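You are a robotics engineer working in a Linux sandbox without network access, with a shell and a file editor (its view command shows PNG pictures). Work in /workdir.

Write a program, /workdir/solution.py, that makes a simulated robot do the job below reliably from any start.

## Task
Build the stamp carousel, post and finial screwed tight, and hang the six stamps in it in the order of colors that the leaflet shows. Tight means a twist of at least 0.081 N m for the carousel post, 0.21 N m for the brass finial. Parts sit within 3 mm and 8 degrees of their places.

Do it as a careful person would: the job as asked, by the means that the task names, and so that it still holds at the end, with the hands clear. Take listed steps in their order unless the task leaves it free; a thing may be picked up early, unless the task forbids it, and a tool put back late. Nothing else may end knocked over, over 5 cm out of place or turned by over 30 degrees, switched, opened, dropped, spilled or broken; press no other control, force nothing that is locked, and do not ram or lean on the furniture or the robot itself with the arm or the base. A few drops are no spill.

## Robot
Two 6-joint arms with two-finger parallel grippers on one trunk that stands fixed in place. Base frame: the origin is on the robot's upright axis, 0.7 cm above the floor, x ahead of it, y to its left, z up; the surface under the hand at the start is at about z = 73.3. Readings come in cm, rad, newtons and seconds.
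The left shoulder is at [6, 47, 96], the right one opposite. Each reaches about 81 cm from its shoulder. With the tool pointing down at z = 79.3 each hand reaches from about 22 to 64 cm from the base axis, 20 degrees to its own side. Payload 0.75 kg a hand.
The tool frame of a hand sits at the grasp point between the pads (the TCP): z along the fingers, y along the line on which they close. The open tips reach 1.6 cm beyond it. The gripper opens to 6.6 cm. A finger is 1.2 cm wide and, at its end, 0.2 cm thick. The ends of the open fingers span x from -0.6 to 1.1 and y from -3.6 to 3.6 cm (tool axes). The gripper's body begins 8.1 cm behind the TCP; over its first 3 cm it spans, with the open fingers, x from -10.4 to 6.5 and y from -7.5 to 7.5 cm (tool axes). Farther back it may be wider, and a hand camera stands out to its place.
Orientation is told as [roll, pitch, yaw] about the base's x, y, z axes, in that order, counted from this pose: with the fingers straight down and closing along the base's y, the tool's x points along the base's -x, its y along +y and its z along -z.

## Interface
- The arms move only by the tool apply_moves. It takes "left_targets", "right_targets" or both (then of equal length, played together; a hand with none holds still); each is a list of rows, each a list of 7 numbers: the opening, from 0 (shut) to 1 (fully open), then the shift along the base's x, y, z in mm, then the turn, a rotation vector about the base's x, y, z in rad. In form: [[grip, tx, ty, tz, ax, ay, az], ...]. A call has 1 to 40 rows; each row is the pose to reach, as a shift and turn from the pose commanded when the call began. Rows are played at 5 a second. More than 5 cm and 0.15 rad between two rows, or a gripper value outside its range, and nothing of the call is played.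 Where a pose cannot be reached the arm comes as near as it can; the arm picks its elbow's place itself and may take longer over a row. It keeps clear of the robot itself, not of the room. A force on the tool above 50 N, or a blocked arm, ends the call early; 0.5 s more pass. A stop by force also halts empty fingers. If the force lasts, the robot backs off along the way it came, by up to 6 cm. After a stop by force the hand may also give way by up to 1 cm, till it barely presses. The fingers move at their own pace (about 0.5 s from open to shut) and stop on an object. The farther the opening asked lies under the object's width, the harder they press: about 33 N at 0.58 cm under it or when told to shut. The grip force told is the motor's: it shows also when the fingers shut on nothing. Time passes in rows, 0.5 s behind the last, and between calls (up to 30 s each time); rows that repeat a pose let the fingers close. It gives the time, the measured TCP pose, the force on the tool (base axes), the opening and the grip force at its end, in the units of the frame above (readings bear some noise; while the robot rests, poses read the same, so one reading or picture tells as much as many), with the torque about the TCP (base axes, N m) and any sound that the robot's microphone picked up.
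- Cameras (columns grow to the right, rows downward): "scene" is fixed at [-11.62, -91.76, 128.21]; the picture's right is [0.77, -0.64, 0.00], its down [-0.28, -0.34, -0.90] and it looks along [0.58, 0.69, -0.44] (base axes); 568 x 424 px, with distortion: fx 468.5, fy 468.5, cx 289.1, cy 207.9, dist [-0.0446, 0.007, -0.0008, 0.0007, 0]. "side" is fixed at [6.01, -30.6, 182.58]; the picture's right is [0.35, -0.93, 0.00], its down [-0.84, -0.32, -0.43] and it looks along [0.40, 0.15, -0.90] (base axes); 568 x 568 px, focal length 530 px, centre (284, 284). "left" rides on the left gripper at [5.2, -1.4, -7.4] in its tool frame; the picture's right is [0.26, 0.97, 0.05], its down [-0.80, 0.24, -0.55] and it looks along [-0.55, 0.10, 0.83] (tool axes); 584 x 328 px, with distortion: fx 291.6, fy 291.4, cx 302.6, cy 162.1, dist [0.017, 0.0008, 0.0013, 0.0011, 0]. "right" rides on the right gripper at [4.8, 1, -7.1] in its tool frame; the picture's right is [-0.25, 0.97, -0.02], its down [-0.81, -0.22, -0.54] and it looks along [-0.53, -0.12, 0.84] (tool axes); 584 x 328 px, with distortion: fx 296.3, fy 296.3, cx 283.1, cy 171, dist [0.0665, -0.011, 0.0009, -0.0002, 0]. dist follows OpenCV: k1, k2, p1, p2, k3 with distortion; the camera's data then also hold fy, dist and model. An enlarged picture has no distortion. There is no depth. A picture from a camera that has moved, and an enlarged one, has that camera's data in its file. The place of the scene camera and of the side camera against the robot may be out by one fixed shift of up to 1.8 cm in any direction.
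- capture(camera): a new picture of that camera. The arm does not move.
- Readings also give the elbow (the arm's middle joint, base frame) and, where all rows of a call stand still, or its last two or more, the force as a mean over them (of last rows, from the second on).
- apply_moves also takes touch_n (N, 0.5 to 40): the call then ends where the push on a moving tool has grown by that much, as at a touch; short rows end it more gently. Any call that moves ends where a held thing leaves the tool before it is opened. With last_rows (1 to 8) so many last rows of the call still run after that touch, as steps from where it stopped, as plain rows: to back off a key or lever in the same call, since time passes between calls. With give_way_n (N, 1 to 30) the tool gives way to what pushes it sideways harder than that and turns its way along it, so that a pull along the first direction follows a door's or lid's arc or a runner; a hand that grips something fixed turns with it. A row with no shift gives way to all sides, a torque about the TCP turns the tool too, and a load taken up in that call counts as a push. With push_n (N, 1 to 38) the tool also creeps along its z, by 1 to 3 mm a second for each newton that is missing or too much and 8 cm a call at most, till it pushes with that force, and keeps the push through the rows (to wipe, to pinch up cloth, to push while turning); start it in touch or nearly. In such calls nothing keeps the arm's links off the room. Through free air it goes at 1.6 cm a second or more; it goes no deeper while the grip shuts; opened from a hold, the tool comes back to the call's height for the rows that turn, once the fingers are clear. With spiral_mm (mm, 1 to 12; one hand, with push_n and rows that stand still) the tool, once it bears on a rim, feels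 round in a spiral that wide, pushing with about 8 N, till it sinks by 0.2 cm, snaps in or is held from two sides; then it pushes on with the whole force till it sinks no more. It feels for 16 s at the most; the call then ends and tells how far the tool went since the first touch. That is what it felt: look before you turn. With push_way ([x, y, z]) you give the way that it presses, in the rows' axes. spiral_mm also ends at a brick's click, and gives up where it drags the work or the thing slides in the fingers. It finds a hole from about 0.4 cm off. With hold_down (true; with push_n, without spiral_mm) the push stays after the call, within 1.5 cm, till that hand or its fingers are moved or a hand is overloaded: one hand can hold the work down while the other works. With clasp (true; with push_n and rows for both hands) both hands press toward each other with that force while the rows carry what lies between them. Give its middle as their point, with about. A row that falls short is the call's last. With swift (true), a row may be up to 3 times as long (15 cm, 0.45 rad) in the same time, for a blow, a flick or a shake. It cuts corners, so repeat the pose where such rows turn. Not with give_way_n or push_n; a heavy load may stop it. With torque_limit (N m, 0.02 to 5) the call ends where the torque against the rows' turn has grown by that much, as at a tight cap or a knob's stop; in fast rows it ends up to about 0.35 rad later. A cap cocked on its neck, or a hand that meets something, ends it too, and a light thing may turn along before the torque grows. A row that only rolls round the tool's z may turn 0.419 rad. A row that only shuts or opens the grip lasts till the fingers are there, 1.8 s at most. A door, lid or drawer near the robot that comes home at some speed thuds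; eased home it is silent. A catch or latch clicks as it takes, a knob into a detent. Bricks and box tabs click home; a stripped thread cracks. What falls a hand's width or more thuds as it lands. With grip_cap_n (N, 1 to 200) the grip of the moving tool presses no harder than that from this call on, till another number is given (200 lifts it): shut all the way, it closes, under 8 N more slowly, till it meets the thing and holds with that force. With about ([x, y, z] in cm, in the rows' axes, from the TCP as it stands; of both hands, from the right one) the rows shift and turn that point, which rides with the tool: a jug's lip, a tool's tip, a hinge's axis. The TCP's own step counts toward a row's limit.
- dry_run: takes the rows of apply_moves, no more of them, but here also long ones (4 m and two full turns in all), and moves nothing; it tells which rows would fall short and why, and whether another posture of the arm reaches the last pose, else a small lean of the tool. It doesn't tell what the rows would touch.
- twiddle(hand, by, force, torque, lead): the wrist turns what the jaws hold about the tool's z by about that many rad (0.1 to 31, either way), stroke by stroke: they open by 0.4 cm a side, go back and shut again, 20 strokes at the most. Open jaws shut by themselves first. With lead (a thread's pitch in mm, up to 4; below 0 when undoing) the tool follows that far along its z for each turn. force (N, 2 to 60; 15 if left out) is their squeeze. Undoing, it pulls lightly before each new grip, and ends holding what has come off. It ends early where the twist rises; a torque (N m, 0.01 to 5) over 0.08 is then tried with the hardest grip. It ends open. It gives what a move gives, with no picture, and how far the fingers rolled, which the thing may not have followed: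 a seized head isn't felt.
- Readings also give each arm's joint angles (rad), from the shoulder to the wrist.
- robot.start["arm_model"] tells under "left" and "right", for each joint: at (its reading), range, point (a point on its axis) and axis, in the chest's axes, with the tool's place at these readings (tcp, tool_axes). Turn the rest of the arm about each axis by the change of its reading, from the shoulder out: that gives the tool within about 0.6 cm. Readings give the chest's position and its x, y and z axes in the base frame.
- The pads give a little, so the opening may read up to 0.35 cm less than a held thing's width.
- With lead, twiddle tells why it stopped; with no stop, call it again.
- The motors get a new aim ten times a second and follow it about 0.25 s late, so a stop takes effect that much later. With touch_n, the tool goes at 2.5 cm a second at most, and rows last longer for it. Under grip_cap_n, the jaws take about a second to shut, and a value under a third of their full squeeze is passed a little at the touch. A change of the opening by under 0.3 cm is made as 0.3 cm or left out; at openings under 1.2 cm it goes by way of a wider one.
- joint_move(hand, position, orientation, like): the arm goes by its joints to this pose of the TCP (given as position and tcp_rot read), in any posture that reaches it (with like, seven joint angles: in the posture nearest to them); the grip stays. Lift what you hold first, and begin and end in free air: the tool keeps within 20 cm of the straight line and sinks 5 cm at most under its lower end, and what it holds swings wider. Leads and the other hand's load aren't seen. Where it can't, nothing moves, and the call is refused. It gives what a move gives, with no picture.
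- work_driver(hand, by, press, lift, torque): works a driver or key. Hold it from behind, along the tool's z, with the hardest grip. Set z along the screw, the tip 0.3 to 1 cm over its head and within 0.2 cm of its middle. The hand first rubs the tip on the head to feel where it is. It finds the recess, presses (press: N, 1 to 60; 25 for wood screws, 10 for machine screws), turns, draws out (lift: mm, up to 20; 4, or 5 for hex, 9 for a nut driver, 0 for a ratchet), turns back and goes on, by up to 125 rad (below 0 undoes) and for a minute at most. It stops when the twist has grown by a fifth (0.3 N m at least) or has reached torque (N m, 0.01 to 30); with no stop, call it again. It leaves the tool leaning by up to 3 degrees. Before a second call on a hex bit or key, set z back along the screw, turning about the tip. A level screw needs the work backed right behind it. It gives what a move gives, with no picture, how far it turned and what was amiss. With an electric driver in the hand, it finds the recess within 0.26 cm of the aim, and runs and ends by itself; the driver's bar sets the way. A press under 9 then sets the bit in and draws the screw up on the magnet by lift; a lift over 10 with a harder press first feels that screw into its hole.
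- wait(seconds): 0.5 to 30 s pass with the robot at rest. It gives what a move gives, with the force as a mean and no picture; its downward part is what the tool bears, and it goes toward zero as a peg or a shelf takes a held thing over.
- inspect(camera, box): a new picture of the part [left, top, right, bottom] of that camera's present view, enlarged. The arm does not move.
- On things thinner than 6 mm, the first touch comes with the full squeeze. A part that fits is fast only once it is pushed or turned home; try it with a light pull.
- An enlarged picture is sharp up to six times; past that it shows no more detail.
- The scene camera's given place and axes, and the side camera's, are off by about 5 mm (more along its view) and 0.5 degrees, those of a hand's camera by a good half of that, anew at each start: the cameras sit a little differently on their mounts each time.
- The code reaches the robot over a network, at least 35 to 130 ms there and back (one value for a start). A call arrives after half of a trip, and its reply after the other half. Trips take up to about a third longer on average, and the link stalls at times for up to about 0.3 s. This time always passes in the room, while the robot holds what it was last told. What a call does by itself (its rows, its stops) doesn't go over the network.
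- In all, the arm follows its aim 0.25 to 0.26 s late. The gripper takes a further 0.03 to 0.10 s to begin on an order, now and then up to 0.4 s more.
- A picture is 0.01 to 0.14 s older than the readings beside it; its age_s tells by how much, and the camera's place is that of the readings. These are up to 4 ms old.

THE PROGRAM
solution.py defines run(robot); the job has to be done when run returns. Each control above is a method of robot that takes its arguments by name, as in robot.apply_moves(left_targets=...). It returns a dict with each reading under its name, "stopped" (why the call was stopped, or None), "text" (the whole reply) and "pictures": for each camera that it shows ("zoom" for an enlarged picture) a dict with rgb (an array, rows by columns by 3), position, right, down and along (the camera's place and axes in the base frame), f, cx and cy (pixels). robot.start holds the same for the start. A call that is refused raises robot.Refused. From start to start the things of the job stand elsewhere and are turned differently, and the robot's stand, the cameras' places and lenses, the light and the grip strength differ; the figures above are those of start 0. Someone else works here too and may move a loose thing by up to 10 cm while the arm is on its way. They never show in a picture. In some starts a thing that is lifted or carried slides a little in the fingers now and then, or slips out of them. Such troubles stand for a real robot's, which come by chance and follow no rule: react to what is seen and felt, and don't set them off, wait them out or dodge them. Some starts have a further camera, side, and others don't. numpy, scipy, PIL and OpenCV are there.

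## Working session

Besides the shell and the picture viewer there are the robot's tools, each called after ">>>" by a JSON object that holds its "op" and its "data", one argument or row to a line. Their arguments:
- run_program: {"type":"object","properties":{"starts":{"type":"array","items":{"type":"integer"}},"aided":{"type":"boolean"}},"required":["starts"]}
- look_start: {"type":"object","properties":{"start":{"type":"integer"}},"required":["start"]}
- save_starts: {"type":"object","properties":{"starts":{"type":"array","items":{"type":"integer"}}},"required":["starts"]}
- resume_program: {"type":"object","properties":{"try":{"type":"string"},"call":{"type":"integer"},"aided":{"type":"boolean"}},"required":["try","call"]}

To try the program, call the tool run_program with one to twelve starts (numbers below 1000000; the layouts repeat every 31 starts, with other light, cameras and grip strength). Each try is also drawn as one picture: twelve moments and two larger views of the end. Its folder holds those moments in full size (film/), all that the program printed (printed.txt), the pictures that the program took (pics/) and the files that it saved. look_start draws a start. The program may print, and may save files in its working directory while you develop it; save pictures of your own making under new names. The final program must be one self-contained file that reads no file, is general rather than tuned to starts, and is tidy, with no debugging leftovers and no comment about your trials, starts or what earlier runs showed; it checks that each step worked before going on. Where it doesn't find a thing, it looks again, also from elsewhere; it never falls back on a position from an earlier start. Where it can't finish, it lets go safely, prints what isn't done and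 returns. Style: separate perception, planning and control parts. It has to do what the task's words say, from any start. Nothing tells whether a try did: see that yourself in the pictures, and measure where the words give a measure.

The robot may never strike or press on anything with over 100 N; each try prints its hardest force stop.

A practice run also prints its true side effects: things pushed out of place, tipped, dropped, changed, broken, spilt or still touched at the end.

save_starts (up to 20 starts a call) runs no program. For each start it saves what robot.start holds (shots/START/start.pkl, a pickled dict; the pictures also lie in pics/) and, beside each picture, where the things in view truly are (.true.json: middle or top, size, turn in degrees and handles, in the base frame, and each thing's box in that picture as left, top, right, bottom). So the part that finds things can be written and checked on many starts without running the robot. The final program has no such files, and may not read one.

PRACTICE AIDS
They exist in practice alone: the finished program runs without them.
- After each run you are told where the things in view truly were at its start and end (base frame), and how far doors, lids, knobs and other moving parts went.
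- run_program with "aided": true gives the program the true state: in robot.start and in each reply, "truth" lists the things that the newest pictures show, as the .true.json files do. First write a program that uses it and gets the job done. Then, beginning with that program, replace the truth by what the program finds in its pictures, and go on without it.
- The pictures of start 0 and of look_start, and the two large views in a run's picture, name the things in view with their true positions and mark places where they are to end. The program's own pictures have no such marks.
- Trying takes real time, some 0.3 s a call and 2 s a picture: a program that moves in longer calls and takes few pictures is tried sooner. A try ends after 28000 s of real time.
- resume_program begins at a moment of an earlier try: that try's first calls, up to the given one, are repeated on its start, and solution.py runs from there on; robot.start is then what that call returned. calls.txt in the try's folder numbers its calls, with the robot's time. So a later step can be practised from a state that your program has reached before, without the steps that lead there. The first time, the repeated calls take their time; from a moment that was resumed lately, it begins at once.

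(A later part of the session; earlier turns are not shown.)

```bash
cd /workdir/dev/src; cat 70_job.py 60_skills.py
```

```text
# ======================================================================================
# The job
# ======================================================================================

class Job:
    """The steps of the leaflet, each tried again after a fresh look round if it goes wrong."""

    TRIES, MOST_STEPS = 7, 32

    def __init__(self, robot):
        link = Link(robot)
        self.arms = [Arm(link, side) for side in SIDES]
        self.hands = {arm.side: Hand(arm) for arm in self.arms}
        self.hands["left"].partner, self.hands["right"].partner = self.hands["right"], self.hands["left"]
        self.scene = self.order = self.site = self.screwing = None
        self.readings, self.seats, self.hung = itertools.count(), {}, set()
        self.steps = [("read the leaflet", "leaflet", self.read), ("get the foot into reach", "foot", self.set_foot),
                      ("screw the post tight", "post", self.screw_on), ("put the disc on", "disc", self.put_on),
                      ("screw the finial tight", "finial", self.screw_on),
                      ("keep the carousel off the table's edge", "foot", self.keep_off_edge)]
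        self.last_steps = [("try post and finial for tightness", "disc", self.retighten),
                           ("look the stamps over", "disc", self.look_over)]

    def run(self):
        """Does the steps, and goes on with the other stamps if one can't be hung. Returns the steps not done."""
        failed, count = [], itertools.count()
        while self.steps and next(count) < self.MOST_STEPS:
            title, name, step = self.steps[0]
            if not self.insist(step, name):
                if failed or name not in COLOURS:
                    break
                failed.append(title)
            self.steps.pop(0)
        if self.scene and not any(self.attempt(self.clear_hands) for _ in range(3)):
            failed.append("get the hands clear")
        return failed + [title for title, _, _ in self.steps]

    @staticmethod
    def attempt(action, *arguments):
        """Whether the action ran to its end."""
        try:
            action(*arguments)
        except Exception as trouble:
            print(f"{type(trouble).__name__}: {trouble}.")
            return False
        return True

    def insist(self, step, name):
        for arm in self.arms:
            arm.tried.clear()
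        return any(self.attempt(self.try_step, step, name, number) for number in range(self.TRIES))

    def try_step(self, step, name, number):
        if self.scene and (number or name not in self.scene.things):
            self.clear_hands()
            self.look_round([name], number)
        step(name)

    def clear_hands(self):
        for hand in self.hands.values():
            hand.withdraw()

    @staticmethod
    def tour(arm, postures):
        """Pictures from postures high over the table."""
        views = []
        for posture in postures:
            if arm.sweep(np.linspace(arm.posture, posture, 30)[1:]):
                raise Trouble(f"the {arm.side} arm is held up")
            views.append(arm.look())
        arm.sweep(np.linspace(arm.posture, rest_posture(arm), 30)[1:])
        return views

    def read(self, _):
        """Calibrates the arms on the leaflet and reads the order of the colours."""
        for arm in self.arms:
            arm.glide(shifted(arm.pose, (arm.kinematics.shoulder[2] + 10 - arm.pose[2, 3]) * UP), 1.0)
            self.tour(arm, [])
        views, attempt = [], next(self.readings)
        for arm in self.arms:
            views += self.tour(arm, leaflet_postures(arm, attempt))
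        calibration = Calibration(views, [arm.errors for arm in self.arms]).solve()
        self.order, leaflet = read_leaflet(calibration)
        self.scene = Scene(leaflet)
        for hand in self.hands.values():
            hand.scene = self.scene
        self.steps += [(f"hang the {colour} stamp", colour, self.hang) for colour in self.order] + self.last_steps

    def look_round(self, needed, number):
        """Finds everything anew; looks from more places, and for odd poses, if something is lost or in doubt."""
        scene, views = self.scene, []
        doubtful = number > 1 or (number and any(name not in scene.things for name in needed))
        for turn in range(3):
            for hand in self.hands.values():
                hand.open(FULL_OPENING)
                for posture in survey_postures(hand.arm, max(number - 1, 0) + turn):
                    if hand.planner().allows(posture, Planner.MARGIN):
                        hand.go(posture)
                        views.append(hand.look())
                hand.rest()
            missing = Survey(scene, views).run(thorough=doubtful or turn > 0)
            if not missing:
                break
        if set(missing) & {"foot", *needed}:
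            raise Trouble("not found: " + ", ".join(str(Thing(name)) for name in missing))
        scene.first_views = scene.first_views or views

    def fetch(self, name, poses, shifts):
        """Gets a thing into a hand that can take it to one of these poses. Returns the hand and the pose."""
        for _ in range(6):
            hop = Transfer(self.scene, self.arms, self.scene.things[name]).first_hop(poses, shifts)
            hand = self.hands[hop.side]
            try:
                hand.pick(hop)
            except Surprise:
                hand.withdraw()
                continue
            hand.arm.tried.append(hop.goal @ hop.grasp)
            if hop.final:
                return hand, hop.goal
            hand.put_down(hop.goal)
        raise OutOfReach(f"no good grip on {Thing(name)} was found")

    def set_foot(self, name):
        """Slides the foot to where the arms can build on it."""
        for _ in range(3):
            foot = self.scene.things[name]
            if self.site is None or norm(self.site - foot.level(0)) > 2.5:
                self.site = building_site(self.scene, self.arms)
            way = self.site - foot.level(0)
            if norm(way) < 2.5:
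                return
            hop = Transfer(self.scene, self.arms, foot, stud_grasps(foot, way), tight=True).best_grasp([way / 2, way])
            self.hands[hop.side].slide_foot(hop, self.site)
        raise Trouble("the foot does not come into reach")

    def screw_on(self, name):
        if name in self.scene.mounted:
            self.screwing.return_to_work()
        else:
            if name == "post":
                self.set_foot("foot")
            self.screwing = Screwing(self.fetch(name, all_round(self.scene.stud_top(name)), [4 * UP])[0], name)
            self.screwing.start()
        hand = self.screwing.hand
        self.screwing.finish()
        hand.back_off()
        if name == "post":
            measure_post(hand)
        else:
            self.scene.measure_carousel([hand.look()], 0.6)

    def put_on(self, name):
        if name not in self.scene.mounted:
            hand, goal = self.fetch(name, all_round(self.scene.things["post"].level(POST_SHOULDER)), [5.5 * UP])
            hand.travel(hand.tool_for(shifted(goal, 5.5 * UP)))
            find_post(hand)
            lower_disc(hand)

    def keep_off_edge(self, name):
        """Draws the carousel back to its site if the screwing has made it creep near to the table's edge."""
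        for _ in range(3):
            here = self.scene.things[name].level(0)
            if self.scene.peril(here) < max(self.scene.peril(self.site) + 1.2, 4.5):
                return
            self.screwing.draw_carousel((self.site - here) * [1, 1, 0])
        raise Trouble("the carousel stays near the table's edge")

    def hands_near(self, points):
        return sorted(self.hands.values(), key=lambda hand: norm(points - hand.arm.kinematics.shoulder).sum())

    def hang(self, colour):
        scene = self.scene
        stamps = [thing.middle for thing in scene.others(*scene.mounted) if thing.kind == "stamp"]
        shoulder = self.hands_near(stamps)[0].arm.kinematics.shoulder
        if not self.seats:      # the far seats are filled first, while no stamps hang in the way
            first = max(range(6), key=lambda number: norm(scene.seat(number + 1)[:3, 3] - shoulder))
            self.seats = {name: number % 6 for number, name in enumerate(self.order, first)}
        number = self.seats[colour]
        self.hung.discard(colour)
        for count in range(3):
            try:
                Hanging(self.get_to_slot(colour), number).let_down()
                self.review(colour)
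            except OutOfReach:
                angle = azimuth(scene.seat(number + 1)[:3, 1]) - azimuth(shoulder - scene.things["disc"].middle)
                facing = np.cos(angle) > 0.8
                if facing and count:
                    raise
                self.screwing.turn_carousel(np.pi / 3 if facing else angle % (2 * np.pi))
            if colour in scene.mounted:
                return self.hung.add(colour)
        raise Trouble(f"{Thing(colour)} does not sit well")

    def get_to_slot(self, colour):
        """Returns a hand that holds the stamp before its slot, or in it."""
        scene, number = self.scene, self.seats[colour]
        slot = scene.slot_of(scene.things[colour])
        if slot is not None:
            hop = Transfer(scene, self.arms, scene.things[colour]).best_grasp(Hanging.way_out(scene.seat(slot)))
            hand = self.hands[hop.side]
            Hanging(hand, slot).take_hold(hop)
            if slot == number:
                return hand
            Hanging(hand, slot).lead_out()
            hand.withdraw()
        seat = scene.seat(number)
        hand, goal = self.fetch(colour, [seat, turned(seat, np.pi * UP)], Hanging.way_out(seat))
        Hanging(hand, number).bring(goal)
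        return hand

    def review(self, colour):
        """Sees how a stamp sits in its seat; turns the carousel on if no camera can see that."""
        scene, number = self.scene, self.seats[colour]
        for _ in range(3):
            hands = self.hands_near(place(scene.seat(number), [0, 8, 0]))
            for tilts, hand in itertools.product(((0.0, 0.3), (0.6, 0.9)), hands):
                with contextlib.suppress(OutOfSight):
                    return scene.review(colour, number, look_under_rim(hand, colour, tilts))
            scene.mount(colour)
            self.screwing.turn_carousel(np.pi / 3)
        raise OutOfSight(f"{Thing(colour)} can't be seen in its seat")

    def retighten(self, _):
        self.screwing.retighten()

    def look_over(self, _):
        """Looks at each hung stamp once more; those that sit badly are to be hung anew, and looked over again."""
        for colour in self.order:
            if colour in self.scene.mounted:
                self.review(colour)
        upset = [colour for colour in self.order if colour in self.hung and colour not in self.scene.mounted]
        if upset:
            self.steps += [(f"hang the {colour} stamp anew", colour, self.hang) for colour in upset] + self.last_steps


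def run(robot):
    left_over = Job(robot).run()
    if left_over:
        print(f"Not done: {'; '.join(left_over)}.")
    else:
        print("The carousel is built and the stamps hang in it.")
# ======================================================================================
# Control: joining the parts
# ======================================================================================

def search_pattern(*radii):
    """No shift, then rings of level shifts."""
    return [np.zeros(3)] + [radius * heading(angle) for ring, radius in enumerate(radii, 1)
                            for angle in np.arange(6 * ring) * np.pi / 3 / ring]


class Screwing:
    """Screws the post onto the foot, or the finial onto the post, stroke by stroke."""

    FIRST_ROLL, STROKE = -2.4, 4.7
    PRESS, HARD_PRESSES = 3.0, (7.0, 12.0, 18.0, 18.0)
    RISE = 0.06                             # N m: the twist that shows that a part is down
    RESERVE, LEAST_RESERVE = 0.075, 0.02    # N m: what is added to the twist asked for, to be sure

    def __init__(self, hand, name):
        self.hand, self.arm, self.scene = hand, hand.arm, hand.scene
        self.name, self.screw = name, SCREWS[name]
        self.drag, self.angle = [], 0.0

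    def _over_stud(self, shift):
        """The pose of the load with its mouth at a shift from the top of the stud, and the wrist wound back."""
        mouth = self.scene.stud_top(self.name) + shift
        return make_pose(mouth, pointing_down(self.arm.kinematics, mouth, self.FIRST_ROLL) @ self.hand.load.pose)

    def _look_at_both(self, views, level):
        views.append(self.hand.look(level))
        self.scene.measure_carousel(views[-2:], level)
        load = self.hand.load
        if lean(load.pose, -UP) > 0.1 or norm(load.level(0)[:2]) > 0.45:
            raise Trouble(f"{load} sits askew in the fingers")

    def start(self):
        """Sets the load on the stud and turns it until the thread has centred it and draws it down."""
        hand, views = self.hand, []
        hand.travel(hand.tool_for(self._over_stud(4 * UP)))
        self._look_at_both(views, 0.4)
        hand.carry(self._over_stud(1.0 * UP))
        self._look_at_both(views, 0.2)
        for attempt in range(4):
            hand.carry(self._over_stud(0.3 * UP * (attempt == 0)), 0.2, touching=attempt > 0)
            hand.align(self._over_stud(0.3 * UP * (attempt == 0)))
            hand.require(self.arm.bear(self.PRESS + 2))
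            if self._catches(0.18 + 0.04 * attempt):
                hand.require(self.arm.bear(0))
                hand.let_go()
                self.scene.mount(self.name)
                return
            hand.require(self.arm.roll(-self.STROKE - 0.4))
            self.angle = 0.0
        raise Trouble(f"the thread of {hand.load} does not catch")

    def _catches(self, play):
        height = self.arm.pose[2, 3]
        self._turn(1.2)
        sinking = height - self.arm.pose[2, 3]
        try:
            self._look_at_both([], 0.2)
        except Trouble:
            if not self.hand.grips(self.hand.load):
                raise
            return False
        mouth = self.hand.held.level(0) - self.scene.stud_top(self.name)
        return sinking > 0.025 and norm(mouth[:2]) < play + 0.2 * (mouth[2] < -0.2)

    def finish(self):
        """Runs the part down until the twist rises, and tightens it."""
        hand, presses = self.hand, list(self.HARD_PRESSES)
        while presses:
            turns_left = self.screw.turns - (self.angle + self.STROKE) / (2 * np.pi)
            self._grip_anew(self.FIRST_ROLL, self.screw.off_axis, self.screw.grip_force)
            hand.require(self.arm.bear(self.PRESS))
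            seated = self._turn(0.3, watchful=True) if turns_left < 1.2 else self._turn(1.2)
            self._ease_and_open()
            if seated or turns_left < -0.5:
                twist = self._tighten(presses[0])
                if twist > self.screw.tight + (self.RESERVE if len(presses) > 2 else self.LEAST_RESERVE):
                    return
                if twist > self.RISE or turns_left < -3:
                    presses.pop(0)
        raise Trouble(f"the {self.name} does not get tight")

    def return_to_work(self):
        """Brings the open fingers over the part, whose thread has caught before."""
        thing = self.scene.things[self.name]
        self.hand.open(opening_for(thing))
        self.hand.travel(pointing_down(self.arm.kinematics, thing.level(thing.shape.height) + 4 * UP, self.FIRST_ROLL))
        self.scene.measure(self.name, [self.hand.look()], freedom(0.5, 0.3))

    def retighten(self):
        """Twists the finial once more, and through it the post, since work on the disc may have eased them."""
        self.return_to_work()
        for press in self.HARD_PRESSES[1:]:
            twist = self._tighten(press)
            self.hand.back_off()
            self.scene.follow_turn(self.hand.look(), 0.0)
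            if twist > self.screw.tight + self.LEAST_RESERVE:
                return
        raise Trouble("the carousel does not get tight")

    def turn_carousel(self, angle):
        """Turns the whole carousel clockwise by its tight finial, for a stroke at most."""
        self.return_to_work()
        self._grip_anew(self.FIRST_ROLL, self.screw.off_axis, 200)
        count = int(np.ceil(min(angle, self.STROKE) / 0.8))
        for step in [min(angle, self.STROKE) / count] * count:
            self.hand.require(self.arm.bear(0) or self.arm.roll(step, 0.1))
            self.scene.follow_turn(self.hand.look(), -0.8 * step)    # the finial slips a little in the fingers
        self._ease_and_open()
        self.hand.back_off()
        self.scene.follow_turn(self.hand.look(), 0.0)

    def draw_carousel(self, way):
        """Draws the whole carousel over the table by its tight finial, with most of its weight in the hand."""
        self.return_to_work()
        self._grip_anew(0.0, PAD_MIDDLE, 200)
        start = self.arm.pose
        for shift in (0.7 * UP, way + 0.7 * UP, way):
            self.hand.move(shifted(start, shift), 0.12, touching=True)
        self._ease_and_open()
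        self.scene.shift_carousel((self.arm.pose - start)[:3, 3])
        self.hand.back_off()
        self.scene.measure_carousel([self.hand.look()], 0.6)

    def _grip_anew(self, roll, off_axis, force):
        hand, arm = self.hand, self.arm
        hand.require(arm.roll(roll - arm.posture[5] * arm.kinematics.mirror))
        thing = self.scene.measure(self.name, [hand.look()], freedom(0.25, 0.12))
        tool = (pointing_down(arm.kinematics, thing.level(self.screw.tips) + TIPS * UP, roll)
                @ make_pose([-off_axis, 0, 0]))
        if norm((tool - arm.pose)[:3, 3]) > 0.5:
            hand.move(tool, 0.3)
        arm.settle(tool, TIPS * UP, 0.1, 0.15)
        hand.shut_on(thing, force)

    def _ease_and_open(self):
        self.hand.require(self.arm.bear(0))
        self.hand.open(opening_for(self.scene.things[self.name]))

    def _turn(self, step, watchful=False):
        """Rolls for a stroke. Returns True if it stopped because the twist rose over what free turning takes."""
        count = int(np.ceil(self.STROKE / step))
        for _ in range(count):
            self.hand.require(self.arm.roll(self.STROKE / count))
            self.angle += self.STROKE / count
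            if watchful and self._twist(1) > self.RISE - 0.01 and self._twist(4) > self.RISE:
                return True
            self.drag.append(self.arm.twist())
        return False

    def _twist(self, readings):
        return self.arm.twist(readings) - np.median(self.drag)

    def _tighten(self, press):
        """Twists with the hardest grip, leaning on the part so that the foot stays. Returns the twist reached."""
        self._grip_anew(0.0, PAD_MIDDLE, 200)
        self.hand.require(self.arm.bear(press))
        wanted, twists = self.screw.tight + self.RESERVE, []
        while len(twists) < 25 and max(twists, default=0) <= wanted:
            self.hand.require(self.arm.roll(0.02))
            twists.append(self._twist(4 if self._twist(1) > wanted - 0.02 else 1))
        self._ease_and_open()
        return twists[-1] if twists[-1] > wanted else np.mean(twists[-10:])


def measure_post(hand):
    """Takes the mean of where the post is seen from all round, which evens out the camera's errors."""
    top, posts = hand.scene.things["post"].level(SHAPES["post"].height), []
    for roll in (-2.1, 0.0, 2.1):
        hand.travel(pointing_down(hand.arm.kinematics, top + 3.2 * UP, roll))
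        posts.append(hand.scene.measure("post", [hand.look()], freedom(0.25, 0.1)))
    hand.scene.put(posts[0].at(make_pose(np.mean([post.level(0) for post in posts], axis=0), posts[0].pose)))


def find_post(hand):
    """Feels for the top of the post with the bore of the disc that is in the fingers."""
    top, axis = hand.scene.things["post"].level(SHAPES["post"].height), hand.load.pose[:3, 2]

    def over_post(shift):
        return make_pose(top + shift, straightened(hand.held).pose)

    for shift in search_pattern(0.2, 0.4):
        hand.carry(over_post(shift + 1.0 * UP))
        hand.look(0.25)
        if lean(hand.load.pose, axis) > 0.45:
            break
        hand.carry(over_post(shift + 0.3 * UP), 0.2)
        hand.align(over_post(shift + 0.3 * UP))
        hand.carry(over_post(shift - 0.65 * UP), 0.1, touching=True)
        if hand.held.level(0)[2] < top[2] - 0.25:
            return
    raise Trouble("the disc does not find the post")


def lower_disc(hand):
    """Slides the disc down the post onto the shoulder, and wiggles it to and fro where it sticks."""
    shoulder, start = hand.scene.things["post"].level(POST_SHOULDER)[2], straightened(hand.held).pose
    height, wiggles = start[2, 3], 0
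    while height > shoulder - 0.55 and wiggles < 24:
        aside = min(0.1 * np.sqrt(wiggles), 0.3) * heading(2.6 * wiggles)
        hand.carry(shifted(start, aside + (height - 0.65 - start[2, 3]) * UP), 0.1, touching=True)
        before, height = height, hand.held.level(0)[2]
        if height > before - 0.15:
            wiggles += 1
            if height < shoulder + 0.5:
                hand.require(hand.arm.bear(0))
                hand.let_go()
                hand.scene.mount("disc")
                return hand.back_off()
    raise Trouble("the disc does not come to rest on the post's shoulder")


def look_under_rim(hand, name, tilts):
    """A picture of the disc in which the block of a stamp that hangs under it shows best how it is turned."""
    scene = hand.scene
    stamp, disc = scene.things[name], scene.things["disc"]
    top, outward = stamp.level(stamp.shape.height), heading(azimuth(stamp.middle - disc.middle))

    def worth(view):
        probes = EdgeProbes(view, stamp, scene.others(name), 60)
        side = stamp.points(box(np.linspace(-1.9, 1.9, 12), [np.sign(stamp.own(view.eye)[1])], [1.0]))
        motion = (norm(probes.jacobian[:, 5]) * np.sqrt(probes.share / max(len(probes.points), 1))
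                  * in_sight(view, side, scene.others(name)).mean() ** 2)
        return motion * min(share_in_sight(view, disc, scene.others("disc")), 0.45) - 1.5 - 0.5 * lean(view.tool, -UP)

    tools = [make_pose(top + out * outward + height * UP, tool_axes(azimuth(outward) + turn))
             for out, height, turn in box((-3, 0, 3, 6), (5, 9), np.arange(8) * np.pi / 4)]
    reaching = heading(azimuth(top - hand.arm.kinematics.shoulder) - np.pi / 2)
    hand.open(FULL_OPENING)
    return hand.look_from([turned(tool, tilt * reaching) for tilt in tilts for tool in tools], worth)


class Hanging:
    """Leads a stamp's neck through a slot of the disc and lets the knob down on the seat."""

    def __init__(self, hand, number):
        self.hand, self.scene, self.number = hand, hand.scene, number

    @staticmethod
    def way_out(seat):
        """Shifts from a seat: up, out of the slot, and clear of the disc."""
        return [0.7 * UP, 2.8 * seat[:3, 1] + 0.7 * UP, 3.8 * seat[:3, 1] + 3.5 * UP]

    def _seat(self, shift=np.zeros(3)):
        """The load's pose at a shift from its seat, with a slight bias away from the slot."""
        inward = -self.scene.seat(self.number)[:3, 1]
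        return shifted(self.scene.seat_for(self.hand.held, self.number), shift + 0.04 * inward)

    def _stage(self, number):
        return self._seat(self.way_out(self.scene.seat(self.number))[number])

    def bring(self, goal):
        """Brings the load from afar to the mouth of its slot; `goal` tells which way round."""
        hand, scene = self.hand, self.scene
        views = [hand.look_at("disc", hand.tool_for(goal))]
        scene.measure_carousel(views, 0.5)
        hand.travel(hand.tool_for(self._stage(2)))
        hand.carry(self._stage(1))
        scene.measure_carousel(views + [hand.look()], 0.2)
        hand.align(self._stage(1), KNOB_UNDERSIDE, 0.1)

    def take_hold(self, hop):
        """Grips a stamp that is in the slot, and lifts its knob off the disc."""
        hand = self.hand
        self.scene.measure_carousel(hand.approach(hop), 0.4)
        hand.seize(hop.name)
        hand.move(shifted(hand.arm.pose, 0.5 * UP), 0.1, touching=True)

    def lead_out(self):
        for stage in range(3):
            self.hand.carry(self._stage(stage), 0.15, touching=True)

    def let_down(self):
        """Leads the load along the slot, sets it on its seat and lets go."""
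        hand, scene = self.hand, self.scene
        try:
            hand.carry(self._stage(0), 0.12, touching=True)
            view = hand.look()
            if share_in_sight(view, scene.things["disc"], scene.others("disc")) > 0.08:
                scene.measure_carousel([view], 0.15)
            if norm((hand.held.level(KNOB_UNDERSIDE) - self._seat()[:3, 3])[:2]) > 0.9:
                raise Trouble(f"{hand.load} does not go into its slot")
            hand.align(self._seat(0.3 * UP), KNOB_UNDERSIDE, 0.07)
        except Trouble:
            if hand.grips(hand.load):
                self.lead_out()
            raise
        hand.carry(self._seat(), 0.1, touching=True)
        hand.let_go()
        hand.back_off()
```

```bash
cd /workdir/dev/src; cat 35_scene.py
```

```text
# ======================================================================================
# Perception: finding the parts on the table
# ======================================================================================

class Search:
    """Seeks shapes on the table by how well their outlines run along edges in several pictures."""

    CORNER, STEP, TILE, TILES = np.array([10.0, -75.0]), 0.3, 32, (8, 14)

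    def __init__(self, views, table, known):
        self.views, self.table, self.known = views, table, list(known)
        self.fields = [self._edge_field(view) for view in views]
        cells = np.moveaxis(np.indices(np.array(self.TILES) * self.TILE), 0, 2)
        self.grid = np.dstack([self.CORNER + self.STEP * cells, np.full(cells.shape[:2], table)])

    @staticmethod
    def _edge_field(view):
        """Each pixel's edge as a vector of twice its angle, of length 1 for a clear edge; and a weight."""
        image = view.softened(2.0)
        dx, dy = cv2.Sobel(image, -1, 1, 0, scale=1 / 8), cv2.Sobel(image, -1, 0, 1, scale=1 / 8)
        xx, xy, yy = (cv2.GaussianBlur(np.sum(product, axis=2), (0, 0), 0.8) for product in (dx * dx, dx * dy, dy * dy))
        power = xx + yy + 6.0 ** 2
        return np.dstack([yy - xx, -2 * xy, power]) / power[..., None]

    def _open_fields(self):
        """The edge fields without the fingers and the things that are known."""
        fields = []
        for view, field in zip(self.views, self.fields):
            pixels = np.dstack(np.meshgrid(*(np.arange(1.5, size, 4) for size in view.size)))
            clear = in_sight(view, view.eye + 80 * view.rays(pixels.reshape(-1, 2)), self.known)
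            clear = cv2.erode(clear.reshape(pixels.shape[:2]).astype(np.float32), np.ones((3, 3)))
            fields.append(field * cv2.resize(clear, tuple(view.size))[..., None])
        return fields

    def spots_like(self, template, count):
        """The points of the table where a thing, posed about the origin, best matches the pictures."""
        sums, fields = np.zeros(self.grid.shape[:2] + (2,), np.float32), self._open_fields()
        for i, j in np.ndindex(self.TILES):
            tile = np.s_[i * self.TILE:(i + 1) * self.TILE, j * self.TILE:(j + 1) * self.TILE]
            middle = self.grid[tile].mean(axis=(0, 1))
            thing, shifts = template.at(shifted(template.pose, middle)), (self.grid[tile] - middle).reshape(-1, 3)
            for view, field in zip(self.views, fields):
                if view.shows(thing.middle, -5) and norm(middle - view.eye) < 62:
                    points, along, outline = edge_points(view, thing, 30)
                    (x, y), values = along[outline].T, sample(field, view.project(points[outline, None] + shifts))
                    match = (x * x - y * y) @ values[..., 0] + 2 * x * y @ values[..., 1]
                    weight = values[..., 2].sum(axis=0)
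                    sums[tile] += np.column_stack([match, weight]).reshape(self.TILE, -1, 2) / len(x)
        scores = sums[..., 0] / (sums[..., 1] + 0.8)
        return [self.grid[i, j] for i, j in peaks(scores, 6, count) if scores[i, j] > 0.15]

    def flats(self, height):
        """The pictures laid on a level plane, and where on it they show anything."""
        return map(np.array, zip(*[laid_flat(view, self.grid + height * UP, self.known) for view in self.views]))

    def dark_spots(self, height, count):
        """The points of the table over which, at a height, there is something large, round and dark."""
        images, masks = self.flats(height)
        image = np.where(masks.any(axis=0)[..., None], masked_median(images, masks), np.float32(90))
        return [self.grid[i, j] for i, j in peaks(dark_rounds(image, 4.4 / self.STEP, 7.8 / self.STEP), 20, count)]

    def flat_ground(self, foot):
        """Points of the green table and of the wooden boards, and how far all round each the ground is flat."""
        images, masks = self.flats(0.0)
        logs = np.log(np.array([cv2.GaussianBlur(image, (0, 0), 1.0) for image in images]) + 5)
        greenness, warmth = logs[..., 1] - logs[..., 0], logs[..., 0] - logs[..., 2]
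        away = self.grid - foot.level(0)
        mostly_table = (abs(away[..., 0] - 14) < 22) & (abs(away[..., 1]) < 48)
        for camera in {id(view.errors) for view in self.views}:
            own = np.array([id(view.errors) == camera for view in self.views])
            if np.any(masks[own] & mostly_table):
                greenness[own] -= np.percentile(greenness[own][masks[own] & mostly_table], 75)
                warmth[own] -= np.percentile(warmth[own][masks[own] & mostly_table], 25)
        unseen = distance_transform_edt(~masks.any(axis=0), return_indices=True)
        spots, rooms = self.grid.copy(), np.zeros(self.grid.shape[:2])
        for height, looks in ((0.0, (abs(greenness) < 0.11) & (abs(warmth) < 0.16)), (BOARD_THICKNESS, warmth > 0.33)):
            ground = (np.sum(masks * np.where(looks, 1.0, -0.9), axis=0) > 0)[tuple(unseen[1])] & (unseen[0] < 10)
            ground[norm(away) < foot.shape.radius * foot.scale + 1.5] = height == 0
            ground = np.pad(cv2.medianBlur(ground.astype(np.uint8), 5), 1)
            room = cv2.distanceTransform(ground, cv2.DIST_L2, 5)[1:-1, 1:-1] * self.STEP
            spots[room > rooms, 2] = self.table + height
            rooms = np.maximum(rooms, room)
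        return spots[::4, ::4].reshape(-1, 3), rooms[::4, ::4].ravel()

    def best_fit(self, thing, spot, poses, spread):
        """The best fit of a thing that has one of some poses about a spot."""
        fits = [Fit(thing.at(shifted(pose, spot)), self.views, spread, self.known, count=70).solve((1.0,))
                for pose in poses]
        fits = [fit.solve((0.5, 0.15, 0.05)) for fit in sorted(fits, key=lambda fit: -fit.evidence)[:2]]
        return max(fits, key=lambda fit: fit.evidence)

    def fit_near(self, thing):
        return self.best_fit(thing, np.zeros(3), [thing.pose], freedom(0.3, 0.2, 0.03 * (lean(thing.pose) > 0.01), 0.1))

    def fits_for(self, thing, poses, spread, count):
        """The best fits at the spots that look most like the thing in the first of the poses."""
        return [self.best_fit(thing, spot, poses, spread) for spot in self.spots_like(thing.at(poses[0]), count)]

    def accept(self, fits, least):
        """The things of the best fits that are good enough, not yet known and clear of others; now they are known."""
        count = len(self.known)
        for fit in sorted(fits, key=lambda fit: -fit.evidence):
            thing = fit.thing
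            if fit.evidence > least and not any(own.name == thing.name or own.overlaps(thing) for own in self.known):
                self.known.append(thing)
        return self.known[count:]


def yawed(pose, count, period=2 * np.pi):
    return [upright(np.zeros(3), k * period / count) @ pose for k in range(count)]


DISC_TURNS = yawed(np.eye(4), 4, np.pi / 3)


def resting(thing, tilt, roll=0.0):
    """The pose of a thing that rests on the ground with its axis tilted, with its grip over the origin."""
    thing = thing.at(make_pose(axes=rotation([tilt, 0, 0]) @ rotation(roll * UP)))
    lowest = thing.points(thing.shape.solid.corners)[:, 2].min()
    return shifted(thing.pose, -np.r_[thing.level(GRIPS[thing.kind].height)[:2], lowest])


def lying(thing):
    return resting(thing, 1.52 if thing.kind == "stamp" else np.pi / 2)


def colour_at(points, views, others):
    seen = np.vstack([sample(view.rgb, view.project(points))[in_sight(view, points, others)] for view in views])
    return np.median(seen, axis=0) if len(seen) else np.full(3, 128.0)


def knob_colour(stamp, views, others):
    """The name of the colour that a stamp's knob has in the pictures; hue counts for more than brightness."""
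    colour = colour_at(stamp.points(box(*[(-0.4, 0.4)] * 3) + KNOB_MIDDLE * UP), views, others)
    ratios = np.log((colour + 15.0) / (np.array([USUAL_COLOURS[name] for name in COLOURS]) + 15.0))
    return COLOURS[norm(ratios - 0.75 * ratios.mean(axis=1, keepdims=True)).argmin()]


def block_turn(view, stamp, others):
    """By how much the long edges on the near side of an upright stamp's block are turned against its pose."""
    steps, along, across = np.arange(-2.85, 2.86, 0.03), np.arange(-1.9, 1.9, 0.06), np.arange(0.7, 1.9, 0.03)
    image, mask = laid_flat(view, stamp.points(box(steps, steps, [BLOCK_TOP])).reshape(len(steps), -1, 3), others)

    def contrast(angle):
        axes = rotation(angle * UP)
        strip = box(along, across * np.sign(stamp.own(view.eye) @ axes[:, 1]), [0]) @ axes.T
        pixels = (strip[:, 1::-1].reshape(len(along), -1, 2) - steps[0]) / (steps[1] - steps[0])
        rise = np.gradient(sample(image, pixels), axis=1) * sample(np.float32(mask), pixels)[..., None]
        return norm(rise.mean(axis=0).ravel())

    return max(np.radians(np.arange(-90, 90, 0.5)), key=contrast)


class Scene:
    """What is known of the table and of the things that are not in a hand. `mounted` things make up the carousel."""

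    def __init__(self, leaflet):
        self.things, self.mounted = {"leaflet": leaflet}, ["foot"]
        self.table, self.scale = leaflet.skin[:, 2].min(), None
        self.spots = self.room = None
        self.last_seen, self.first_views = {}, []

    @property
    def next_part(self):
        return next((name for name in PARTS if name not in self.mounted), None)

    def others(self, *names):
        return [thing for name, thing in self.things.items() if name not in names]

    def obstacles(self, *without):
        return np.vstack([thing.skin for thing in self.others(*without)])

    def peril(self, points):
        """By how much points are nearer to the table's edge than is safe for a thing that may fall."""
        borders = ConvexHull(self.spots[self.room > 4, :2]).equations
        return np.maximum(0, 9 + (points[..., :2] @ borders[:, :2].T + borders[:, 2]).max(axis=-1))

    def put(self, thing):
        """Notes a thing's pose. What is mounted moves as one, but a screwed part may run along its thread."""
        if thing.name in self.mounted and thing.name in self.things:
            motion = thing.pose @ inverse(self.things[thing.name].pose)
            motion[2, 3] *= thing.name not in SCREWS
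            for name in self.mounted:
                self.things[name] = self.things[name].at(motion @ self.things[name].pose)
        self.things[thing.name] = self.last_seen[thing.name] = thing
        return thing

    def take(self, name):
        """Takes a thing out of the scene."""
        self.mounted = [other for other in self.mounted if other != name]
        return self.things.pop(name)

    def mount(self, name):
        """Makes a thing a part of the carousel."""
        thing = straightened(self.take(name))
        if name in PARTS:
            self.shift_carousel(thing.middle - self.things["foot"].middle)
        self.things[name] = thing
        self.mounted.append(name)

    def measure(self, name, views, spread):
        """Fits a thing afresh near where it is thought to be."""
        fit = refit(self.things[name], views, spread, self.others(name))
        if not fit.convincing:
            raise Trouble(f"{fit.thing} is not where it was seen")
        return self.put(fit.thing)

    def measure_carousel(self, views, level):
        if "disc" in self.mounted:
            return self.measure("disc", views, freedom(level, 0.5 * level, yaw=0.2 * level))
        return self.measure("foot", views, freedom(level, 0.3 * level))

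    def shift_carousel(self, shift):
        self.put(self.things["foot"].at(shifted(self.things["foot"].pose, shift * [1, 1, 0])))

    def turn_disc(self, angle):
        self.put(self.things["disc"].at(turned(self.things["disc"].pose, angle * UP)))

    def match_stamps(self, views, angles):
        """Turns the carousel by that one of some angles at which the hung stamps are seen best."""
        hung, centre = [self.things[name] for name in self.mounted if name in COLOURS], self.things["disc"].middle
        others = self.others(*COLOURS)

        def evidence(angle):
            stamps = [stamp.at(turned(stamp.pose, angle * UP, centre)) for stamp in hung]
            return sum(Fit(stamp, views, freedom(0.15, 0.1), others, count=70).solve().evidence
                       for stamp in stamps if knob_colour(stamp, views, others) == stamp.name) - 0.1 * bool(angle)

        self.turn_disc(max(angles, key=evidence))

    def follow_turn(self, view, angle):
        """Finds the carousel again after it was turned by roughly this angle."""
        self.turn_disc(angle)
        self.measure_carousel([view], 0.4)
        self.match_stamps([view], 0.06 * np.arange(-12, 13))
        self.measure_carousel([view], 0.2)

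    def stud_top(self, name):
        """The top of the thread that the post or the finial goes on."""
        if name == "post":
            return self.things["foot"].level(SHAPES["foot"].height)
        return self.things["disc"].level(SHAPES["post"].height - POST_SHOULDER)

    def seat(self, number):
        """The pose of a stamp that hangs in a seat of the disc, with its y axis outward. Seats count clockwise."""
        disc = self.things["disc"]
        angle = -number * np.pi / 3
        return upright(disc.points(SEAT_RADIUS * heading(angle) + (PLATE_TOP - KNOB_UNDERSIDE) * UP),
                       azimuth(disc.pose[:3, 0]) + angle - np.pi / 2)

    def seat_for(self, stamp, number):
        """That one of a seat's two poses which is nearer to a stamp's."""
        seat = self.seat(number)
        return turned(seat, np.pi * UP * (seat[:3, 0] @ stamp.pose[:3, 0] < 0))

    def slot_of(self, thing):
        """The number of the seat in whose slot a thing hangs; None if it is elsewhere."""
        gaps = [norm(thing.level(0) - self.seat(number)[:3, 3]) for number in range(6) if "disc" in self.mounted]
        return int(np.argmin(gaps)) if min(gaps, default=np.inf) < 2.5 else None

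    def sits_well(self, name, number):
        """Whether a stamp is well within what is allowed; most so outward, where the slot does not hold it."""
        stamp = self.things[name]
        seated = stamp.at(self.seat_for(stamp, number))
        offset = (stamp.level(KNOB_UNDERSIDE) - seated.level(KNOB_UNDERSIDE)) @ self.seat(number)[:3, :3]
        return (norm(offset[:2]) < 0.75 * ALLOWED_SHIFT and offset[1] < 0.48 * ALLOWED_SHIFT
                and abs(offset[2]) < ALLOWED_SHIFT
                and norm(rotation_vector(stamp.pose @ inverse(seated.pose))) < 0.75 * ALLOWED_TURN)

    def review(self, name, number, view):
        """Sees how a stamp sits in its seat; only if it sits well does it count as a part of the carousel."""
        self.measure_carousel([view], 0.4)
        stamp = self.take(name)
        seat = self.seat_for(stamp, number)
        stamp = stamp.at(shifted(seat, (stamp.level(0) - seat[:3, 3]) * [1, 1, 0]))
        self.put(stamp.at(turned(stamp.pose, block_turn(view, stamp, self.others()) * UP)))
        with contextlib.suppress(Trouble):
            self.measure(name, [view], freedom(0.15, 0.05))
            if self.sits_well(name, number):
                self.mount(name)


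class Survey:
    """Finds the carousel and the loose things in pictures from high over the table, and notes them in the scene."""

    PLAIN = 0.45        # evidence with which a fit is taken at once; fainter ones get what is left over
    FAINT = {"disc": 0.37, "stamp": 0.31, "post": 0.29, "finial": 0.37}
    OFF_TABLE = 13.5    # the peril of places beyond the table's edge

    def __init__(self, scene, views):
        self.scene, self.views = scene, views
        self.search = Search(views, scene.table, [scene.things["leaflet"]])

    def run(self, thorough):
        """Returns the names of what is not seen. If thorough, it seeks things in odd places and poses, too."""
        scene = self.scene
        if not self._find_carousel():
            return ["foot"]
        loose = [Thing(name, scene.scale) for name in PARTS + COLOURS if name not in scene.mounted]
        scene.things = {name: scene.things[name] for name in ["leaflet", *scene.mounted]}
        self.search = search = Search(self.views, scene.table, scene.others())
        found, fits = [], {}
        for kind in self.FAINT:
            wanted = [thing for thing in loose if thing.kind == kind]
            if wanted:
                fits[kind] = self._candidates(wanted, thorough)
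                found += search.accept(fits[kind], self.PLAIN)
        for kind, own in fits.items():
            found += search.accept(own, self.FAINT[kind] + 0.05 * (not thorough))
        for thing in found:
            self._note(thing)
        scene.spots, scene.room = search.flat_ground(scene.things["foot"])
        return [thing.name for thing in loose if thing.name not in scene.things]

    def _candidates(self, wanted, thorough):
        """Fits over the table for some things of one kind. Those of stamps are named by their colour."""
        scene, kind = self.scene, wanted[0].kind
        usual, odd = {"disc": (self._discs, self._odd_discs), "stamp": (self._stamps, self._odd_stamps),
                      "post": (self._posts, self._odd_posts), "finial": (self._finials, self._odd_finials)}[kind]
        fits = [self.search.fit_near(scene.last_seen[own.name]) for own in wanted if own.name in scene.last_seen]
        fits += usual(*wanted)
        if thorough:
            fits += [fit for fit in odd(*wanted) if fit.evidence > self.FAINT[kind] and self._is_new(fit)]
        if kind == "stamp":
            for fit in fits:
                fit.thing.name = knob_colour(fit.thing, self.views, self.search.known)
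        return [fit for fit in fits if scene.spots is None or scene.peril(fit.thing.middle) < self.OFF_TABLE]

    def _is_new(self, fit):
        """Whether the edges that a fit lies on were not yet there before the work began."""
        before = Fit(fit.thing, self.scene.first_views, freedom(0.2, 0.2), count=70).solve((1.0, 0.2))
        return before.quality < 0.65 * fit.quality

    def _true_end_up(self, finial):
        """The pose of a finial that stands on one of its ends: a dark spot on top is its bore."""
        half = finial.shape.height * finial.scale / 2 * UP
        others = [other for other in self.search.known if other is not finial]
        spot, ring = (colour_at(finial.middle + half + lathe((radius, 0))[0], self.views, others).sum()
                      for radius in (0.12, 0.7))
        return turned(make_pose(finial.middle - half), [np.pi * (spot < 0.6 * ring), 0, 0], finial.middle)

    def _note(self, thing):
        scene, name = self.scene, thing.name
        on_end = name == "finial" and abs(thing.pose[2, 2]) > 0.92
        thing = scene.put(thing.at(self._true_end_up(thing)) if on_end else thing)
        if name in SCREWS and lean(thing.pose) < 0.25:
            scene.put(straightened(thing))
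            if name == scene.next_part and norm(thing.level(0.3) - scene.stud_top(name)) < 0.7:
                scene.mount(name)

    def _find_carousel(self):
        scene, search = self.scene, self.search
        if scene.next_part == "disc" and "disc" not in scene.things:
            fit = search.best_fit(Thing("disc", scene.scale), scene.things["post"].level(POST_SHOULDER), DISC_TURNS,
                                  freedom(0.5, 0.2, yaw=0.15))
            if fit.evidence > 0.42:
                scene.mount(scene.put(fit.thing).name)
        thing, poses, spread, spots, least = Thing("foot"), [np.eye(4)], freedom(0.8, 0.6, size=0.05), [], 0.58
        if scene.scale:
            thing, least = (scene.things["disc"], 0.3) if "disc" in scene.mounted else (scene.things["foot"], 0.42)
            spots = [np.r_[thing.pose[:2, 3], scene.table]]
            poses = [turned(shifted(thing.pose, -spots[0]), yaw * UP) for yaw in np.linspace(-0.4, 0.4, 5)]
            spread = freedom(0.8, 0.2, yaw=0.1)
        spots += search.dark_spots(poses[0][2, 3] + 0.6, 3)
        for found in search.accept([search.best_fit(thing, spot, poses, spread) for spot in spots], least):
            scene.scale = scene.put(found).scale
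            scene.table = scene.things["foot"].pose[2, 3]
            if "disc" in scene.mounted:     # the disc alone looks the same after a sixth of a turn
                scene.match_stamps(self.views, np.arange(6) * np.pi / 3)
            return True
        return False

    def _discs(self, disc):
        return [self.search.best_fit(disc, spot + 0.4 * UP, DISC_TURNS, freedom(0.8, 0.4, 0.04, 0.15))
                for spot in self.search.dark_spots(0.7, 3)]

    def _odd_discs(self, disc):
        return [self.search.best_fit(disc, spot + 0.9 * UP, DISC_TURNS, freedom(1.2, 0.8, 0.15, 0.15))
                for spot in self.search.dark_spots(0.7, 3)]

    def _by_knobs(self, stamps, height, poses, spread):
        """Fits of a stamp at the spots where a knob seems to be."""
        stamp = stamps[0]
        middle = stamp.at(poses[0]).level(KNOB_MIDDLE) + height * UP
        knob = Thing("knob", stamp.scale, make_pose(middle - KNOB_MIDDLE * stamp.scale * UP))
        return [self.search.best_fit(stamp, spot + height * UP, poses, spread)
                for spot in self.search.spots_like(knob, len(stamps) + 2)]

    def _stamps(self, *stamps):
        return (self._by_knobs(stamps, 0.3, yawed(np.eye(4), 4, np.pi), freedom(0.3, 0.4, yaw=0.35))
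                + self._by_knobs(stamps, 0.3, yawed(lying(stamps[0]), 12), freedom(0.4, 0.3, 0.03, 0.25)))

    def _odd_stamps(self, *stamps):
        askew = [pose for tilt, roll in ((1.25, 0), (1.8, 0), (1.75, np.pi / 2))
                 for pose in yawed(resting(stamps[0], tilt, roll), 12)]
        fits = self._by_knobs(stamps, 1.2, yawed(np.eye(4), 4, np.pi), freedom(0.4, 0.4, 0.15, 0.35))
        for poses in (askew, askew[::-1]):
            fits += self._by_knobs(stamps, 0.3, poses, freedom(0.5, 0.5, 0.15, 0.25))
        if "disc" in self.scene.mounted:
            fits += [self.search.best_fit(stamps[0], 0.6 * seat[:3, 1], [seat], freedom(0.5, 0.15, 0.03, 0.2))
                     for seat in map(self.scene.seat, range(6))]
        return fits

    def _on_its_stud(self, part):
        if part.name != self.scene.next_part:
            return []
        return [self.search.fit_near(part.at(make_pose(self.scene.stud_top(part.name) - 0.3 * UP)))]

    def _posts(self, post):
        return self.search.fits_for(post, [make_pose(0.4 * UP)], freedom(0.3, 0.4), 3)

    def _odd_posts(self, post):
        fits = self._on_its_stud(post)
        for pose in yawed(shifted(lying(post), 0.3 * UP), 18, np.pi):
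            fits += self.search.fits_for(post, yawed(pose, 2), freedom(0.5, 0.3, 0.04, 0.08), 2)
        return fits

    def _finials(self, finial):
        return self.search.fits_for(finial, [make_pose(0.4 * UP)], freedom(0.3, 0.4, 0.25), 3)

    def _tumbled_finials(self, finial, height):
        poses = [make_pose(height * UP), shifted(resting(finial, np.pi), height * UP)]
        fits = self.search.fits_for(finial, poses, freedom(0.3, 0.4, 0.25), 3)
        for pose in yawed(shifted(lying(finial), height * UP), 6, np.pi):
            fits += self.search.fits_for(finial, yawed(pose, 2), freedom(0.3, 0.4, 0.05, 0.25), 2)
        return fits

    def _odd_finials(self, finial):
        fits = self._on_its_stud(finial) + self._tumbled_finials(finial, 0.4)
        if "disc" in self.scene.mounted:
            plate = self.scene.things["disc"].level(PLATE_TOP)
            fits += [fit for fit in self._tumbled_finials(finial, plate[2] - self.scene.table)
                     if norm(fit.thing.middle - plate) < DISC_RADIUS]
        return fits
```

```bash
cd /workdir/runs/068_start137; ls pics | grep png | awk -F_ '$1>=760 && $1<=1060' | sort -n | tr '\n' ' '; echo; sed -n 1,3p calls.txt; grep -n "" calls.txt | sed -n 880,960p | cut -c1-170
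```

```text
763_left.png 767_left.png 771_left.png 776_left.png 780_left.png 783_left.png 791_right.png 795_left.png 799_left.png 803_left.png 807_left.png 811_left.png 822_left.png 834_right.png 838_right.png 842_right.png 855_right.png 858_right.png 862_right.png 866_right.png 881_left.png 886_left.png 890_left.png 895_left.png 898_left.png 902_left.png 911_left.png 924_right.png 930_right.png 933_right.png 953_right.png 957_right.png 960_right.png 963_right.png 966_right.png 971_left.png 976_right.png 980_right.png 984_right.png 989_right.png 999_right.png 1004_right.png 1008_right.png 1015_right.png 1027_right.png 1031_right.png 1035_right.png 1040_right.png 1056_right.png 
1 1.6 s apply_moves
2 4.1 s apply_moves
3 5.5 s apply_moves
880:880 1274.8 s apply_moves
881:881 1275.6 s apply_moves
882:882 1276.3 s apply_moves
883:883 1277.4 s wait
884:884 1278.4 s wait
885:885 1279.5 s wait
886:886 1280.2 s apply_moves
887:887 1281.3 s wait
888:888 1282.3 s wait
889:889 1283.4 s wait
890:890 1284.8 s apply_moves
891:891 1286.1 s apply_moves
892:892 1287.9 s apply_moves
893:893 1289.2 s apply_moves
894:894 1290.3 s wait
895:895 1290.3 s capture
896:896 1292.6 s apply_moves
897:897 1297.5 s apply_moves
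898:898 1298.6 s wait
899:899 1298.7 s capture
900:900 1301.4 s apply_moves
901:901 1302.4 s wait
902:902 1302.5 s capture
903:903 1307.9 s apply_moves
904:904 1308.9 s wait
905:905 1309.0 s capture
906:906 1312.9 s apply_moves
907:907 1313.9 s wait
908:908 1314.0 s capture
909:909 1315.8 s apply_moves
910:910 1320.0 s apply_moves
911:911 1325.8 s apply_moves
912:912 1326.9 s wait
913:913 1327.0 s capture
914:914 1332.8 s apply_moves
915:915 1340.8 s apply_moves
916:916 1341.9 s wait
917:917 1342.2 s capture
918:918 1344.1 s apply_moves
919:919 1351.5 s apply_moves
920:920 1352.5 s wait
921:921 1352.6 s capture
922:922 1354.2 s apply_moves
923:923 1356.0 s apply_moves
924:924 1357.0 s wait
925:925 1357.1 s capture
926:926 1358.5 s apply_moves
927:927 1359.9 s apply_moves
928:928 1362.2 s apply_moves
929:929 1363.3 s wait
930:930 1363.3 s capture
931:931 1364.5 s apply_moves
932:932 1365.7 s apply_moves
933:933 1366.9 s apply_moves
934:934 1368.2 s apply_moves
935:935 1370.0 s apply_moves
936:936 1371.4 s apply_moves
937:937 1372.8 s apply_moves
938:938 1378.2 s apply_moves
939:939 1379.3 s wait
940:940 1379.3 s capture
941:941 1381.2 s apply_moves
942:942 1389.8 s apply_moves
943:943 1392.0 s apply_moves
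944:944 1393.0 s wait
945:945 1393.1 s capture
946:946 1394.7 s apply_moves
947:947 1396.5 s apply_moves
948:948 1397.5 s wait
949:949 1397.6 s capture
950:950 1398.8 s apply_moves
951:951 1400.3 s apply_moves
952:952 1401.7 s apply_moves
953:953 1403.1 s apply_moves
954:954 1404.1 s wait
955:955 1404.2 s capture
956:956 1405.5 s apply_moves
957:957 1406.6 s apply_moves
958:958 1407.8 s apply_moves
959:959 1409.2 s apply_moves
960:960 1410.4 s apply_moves
```

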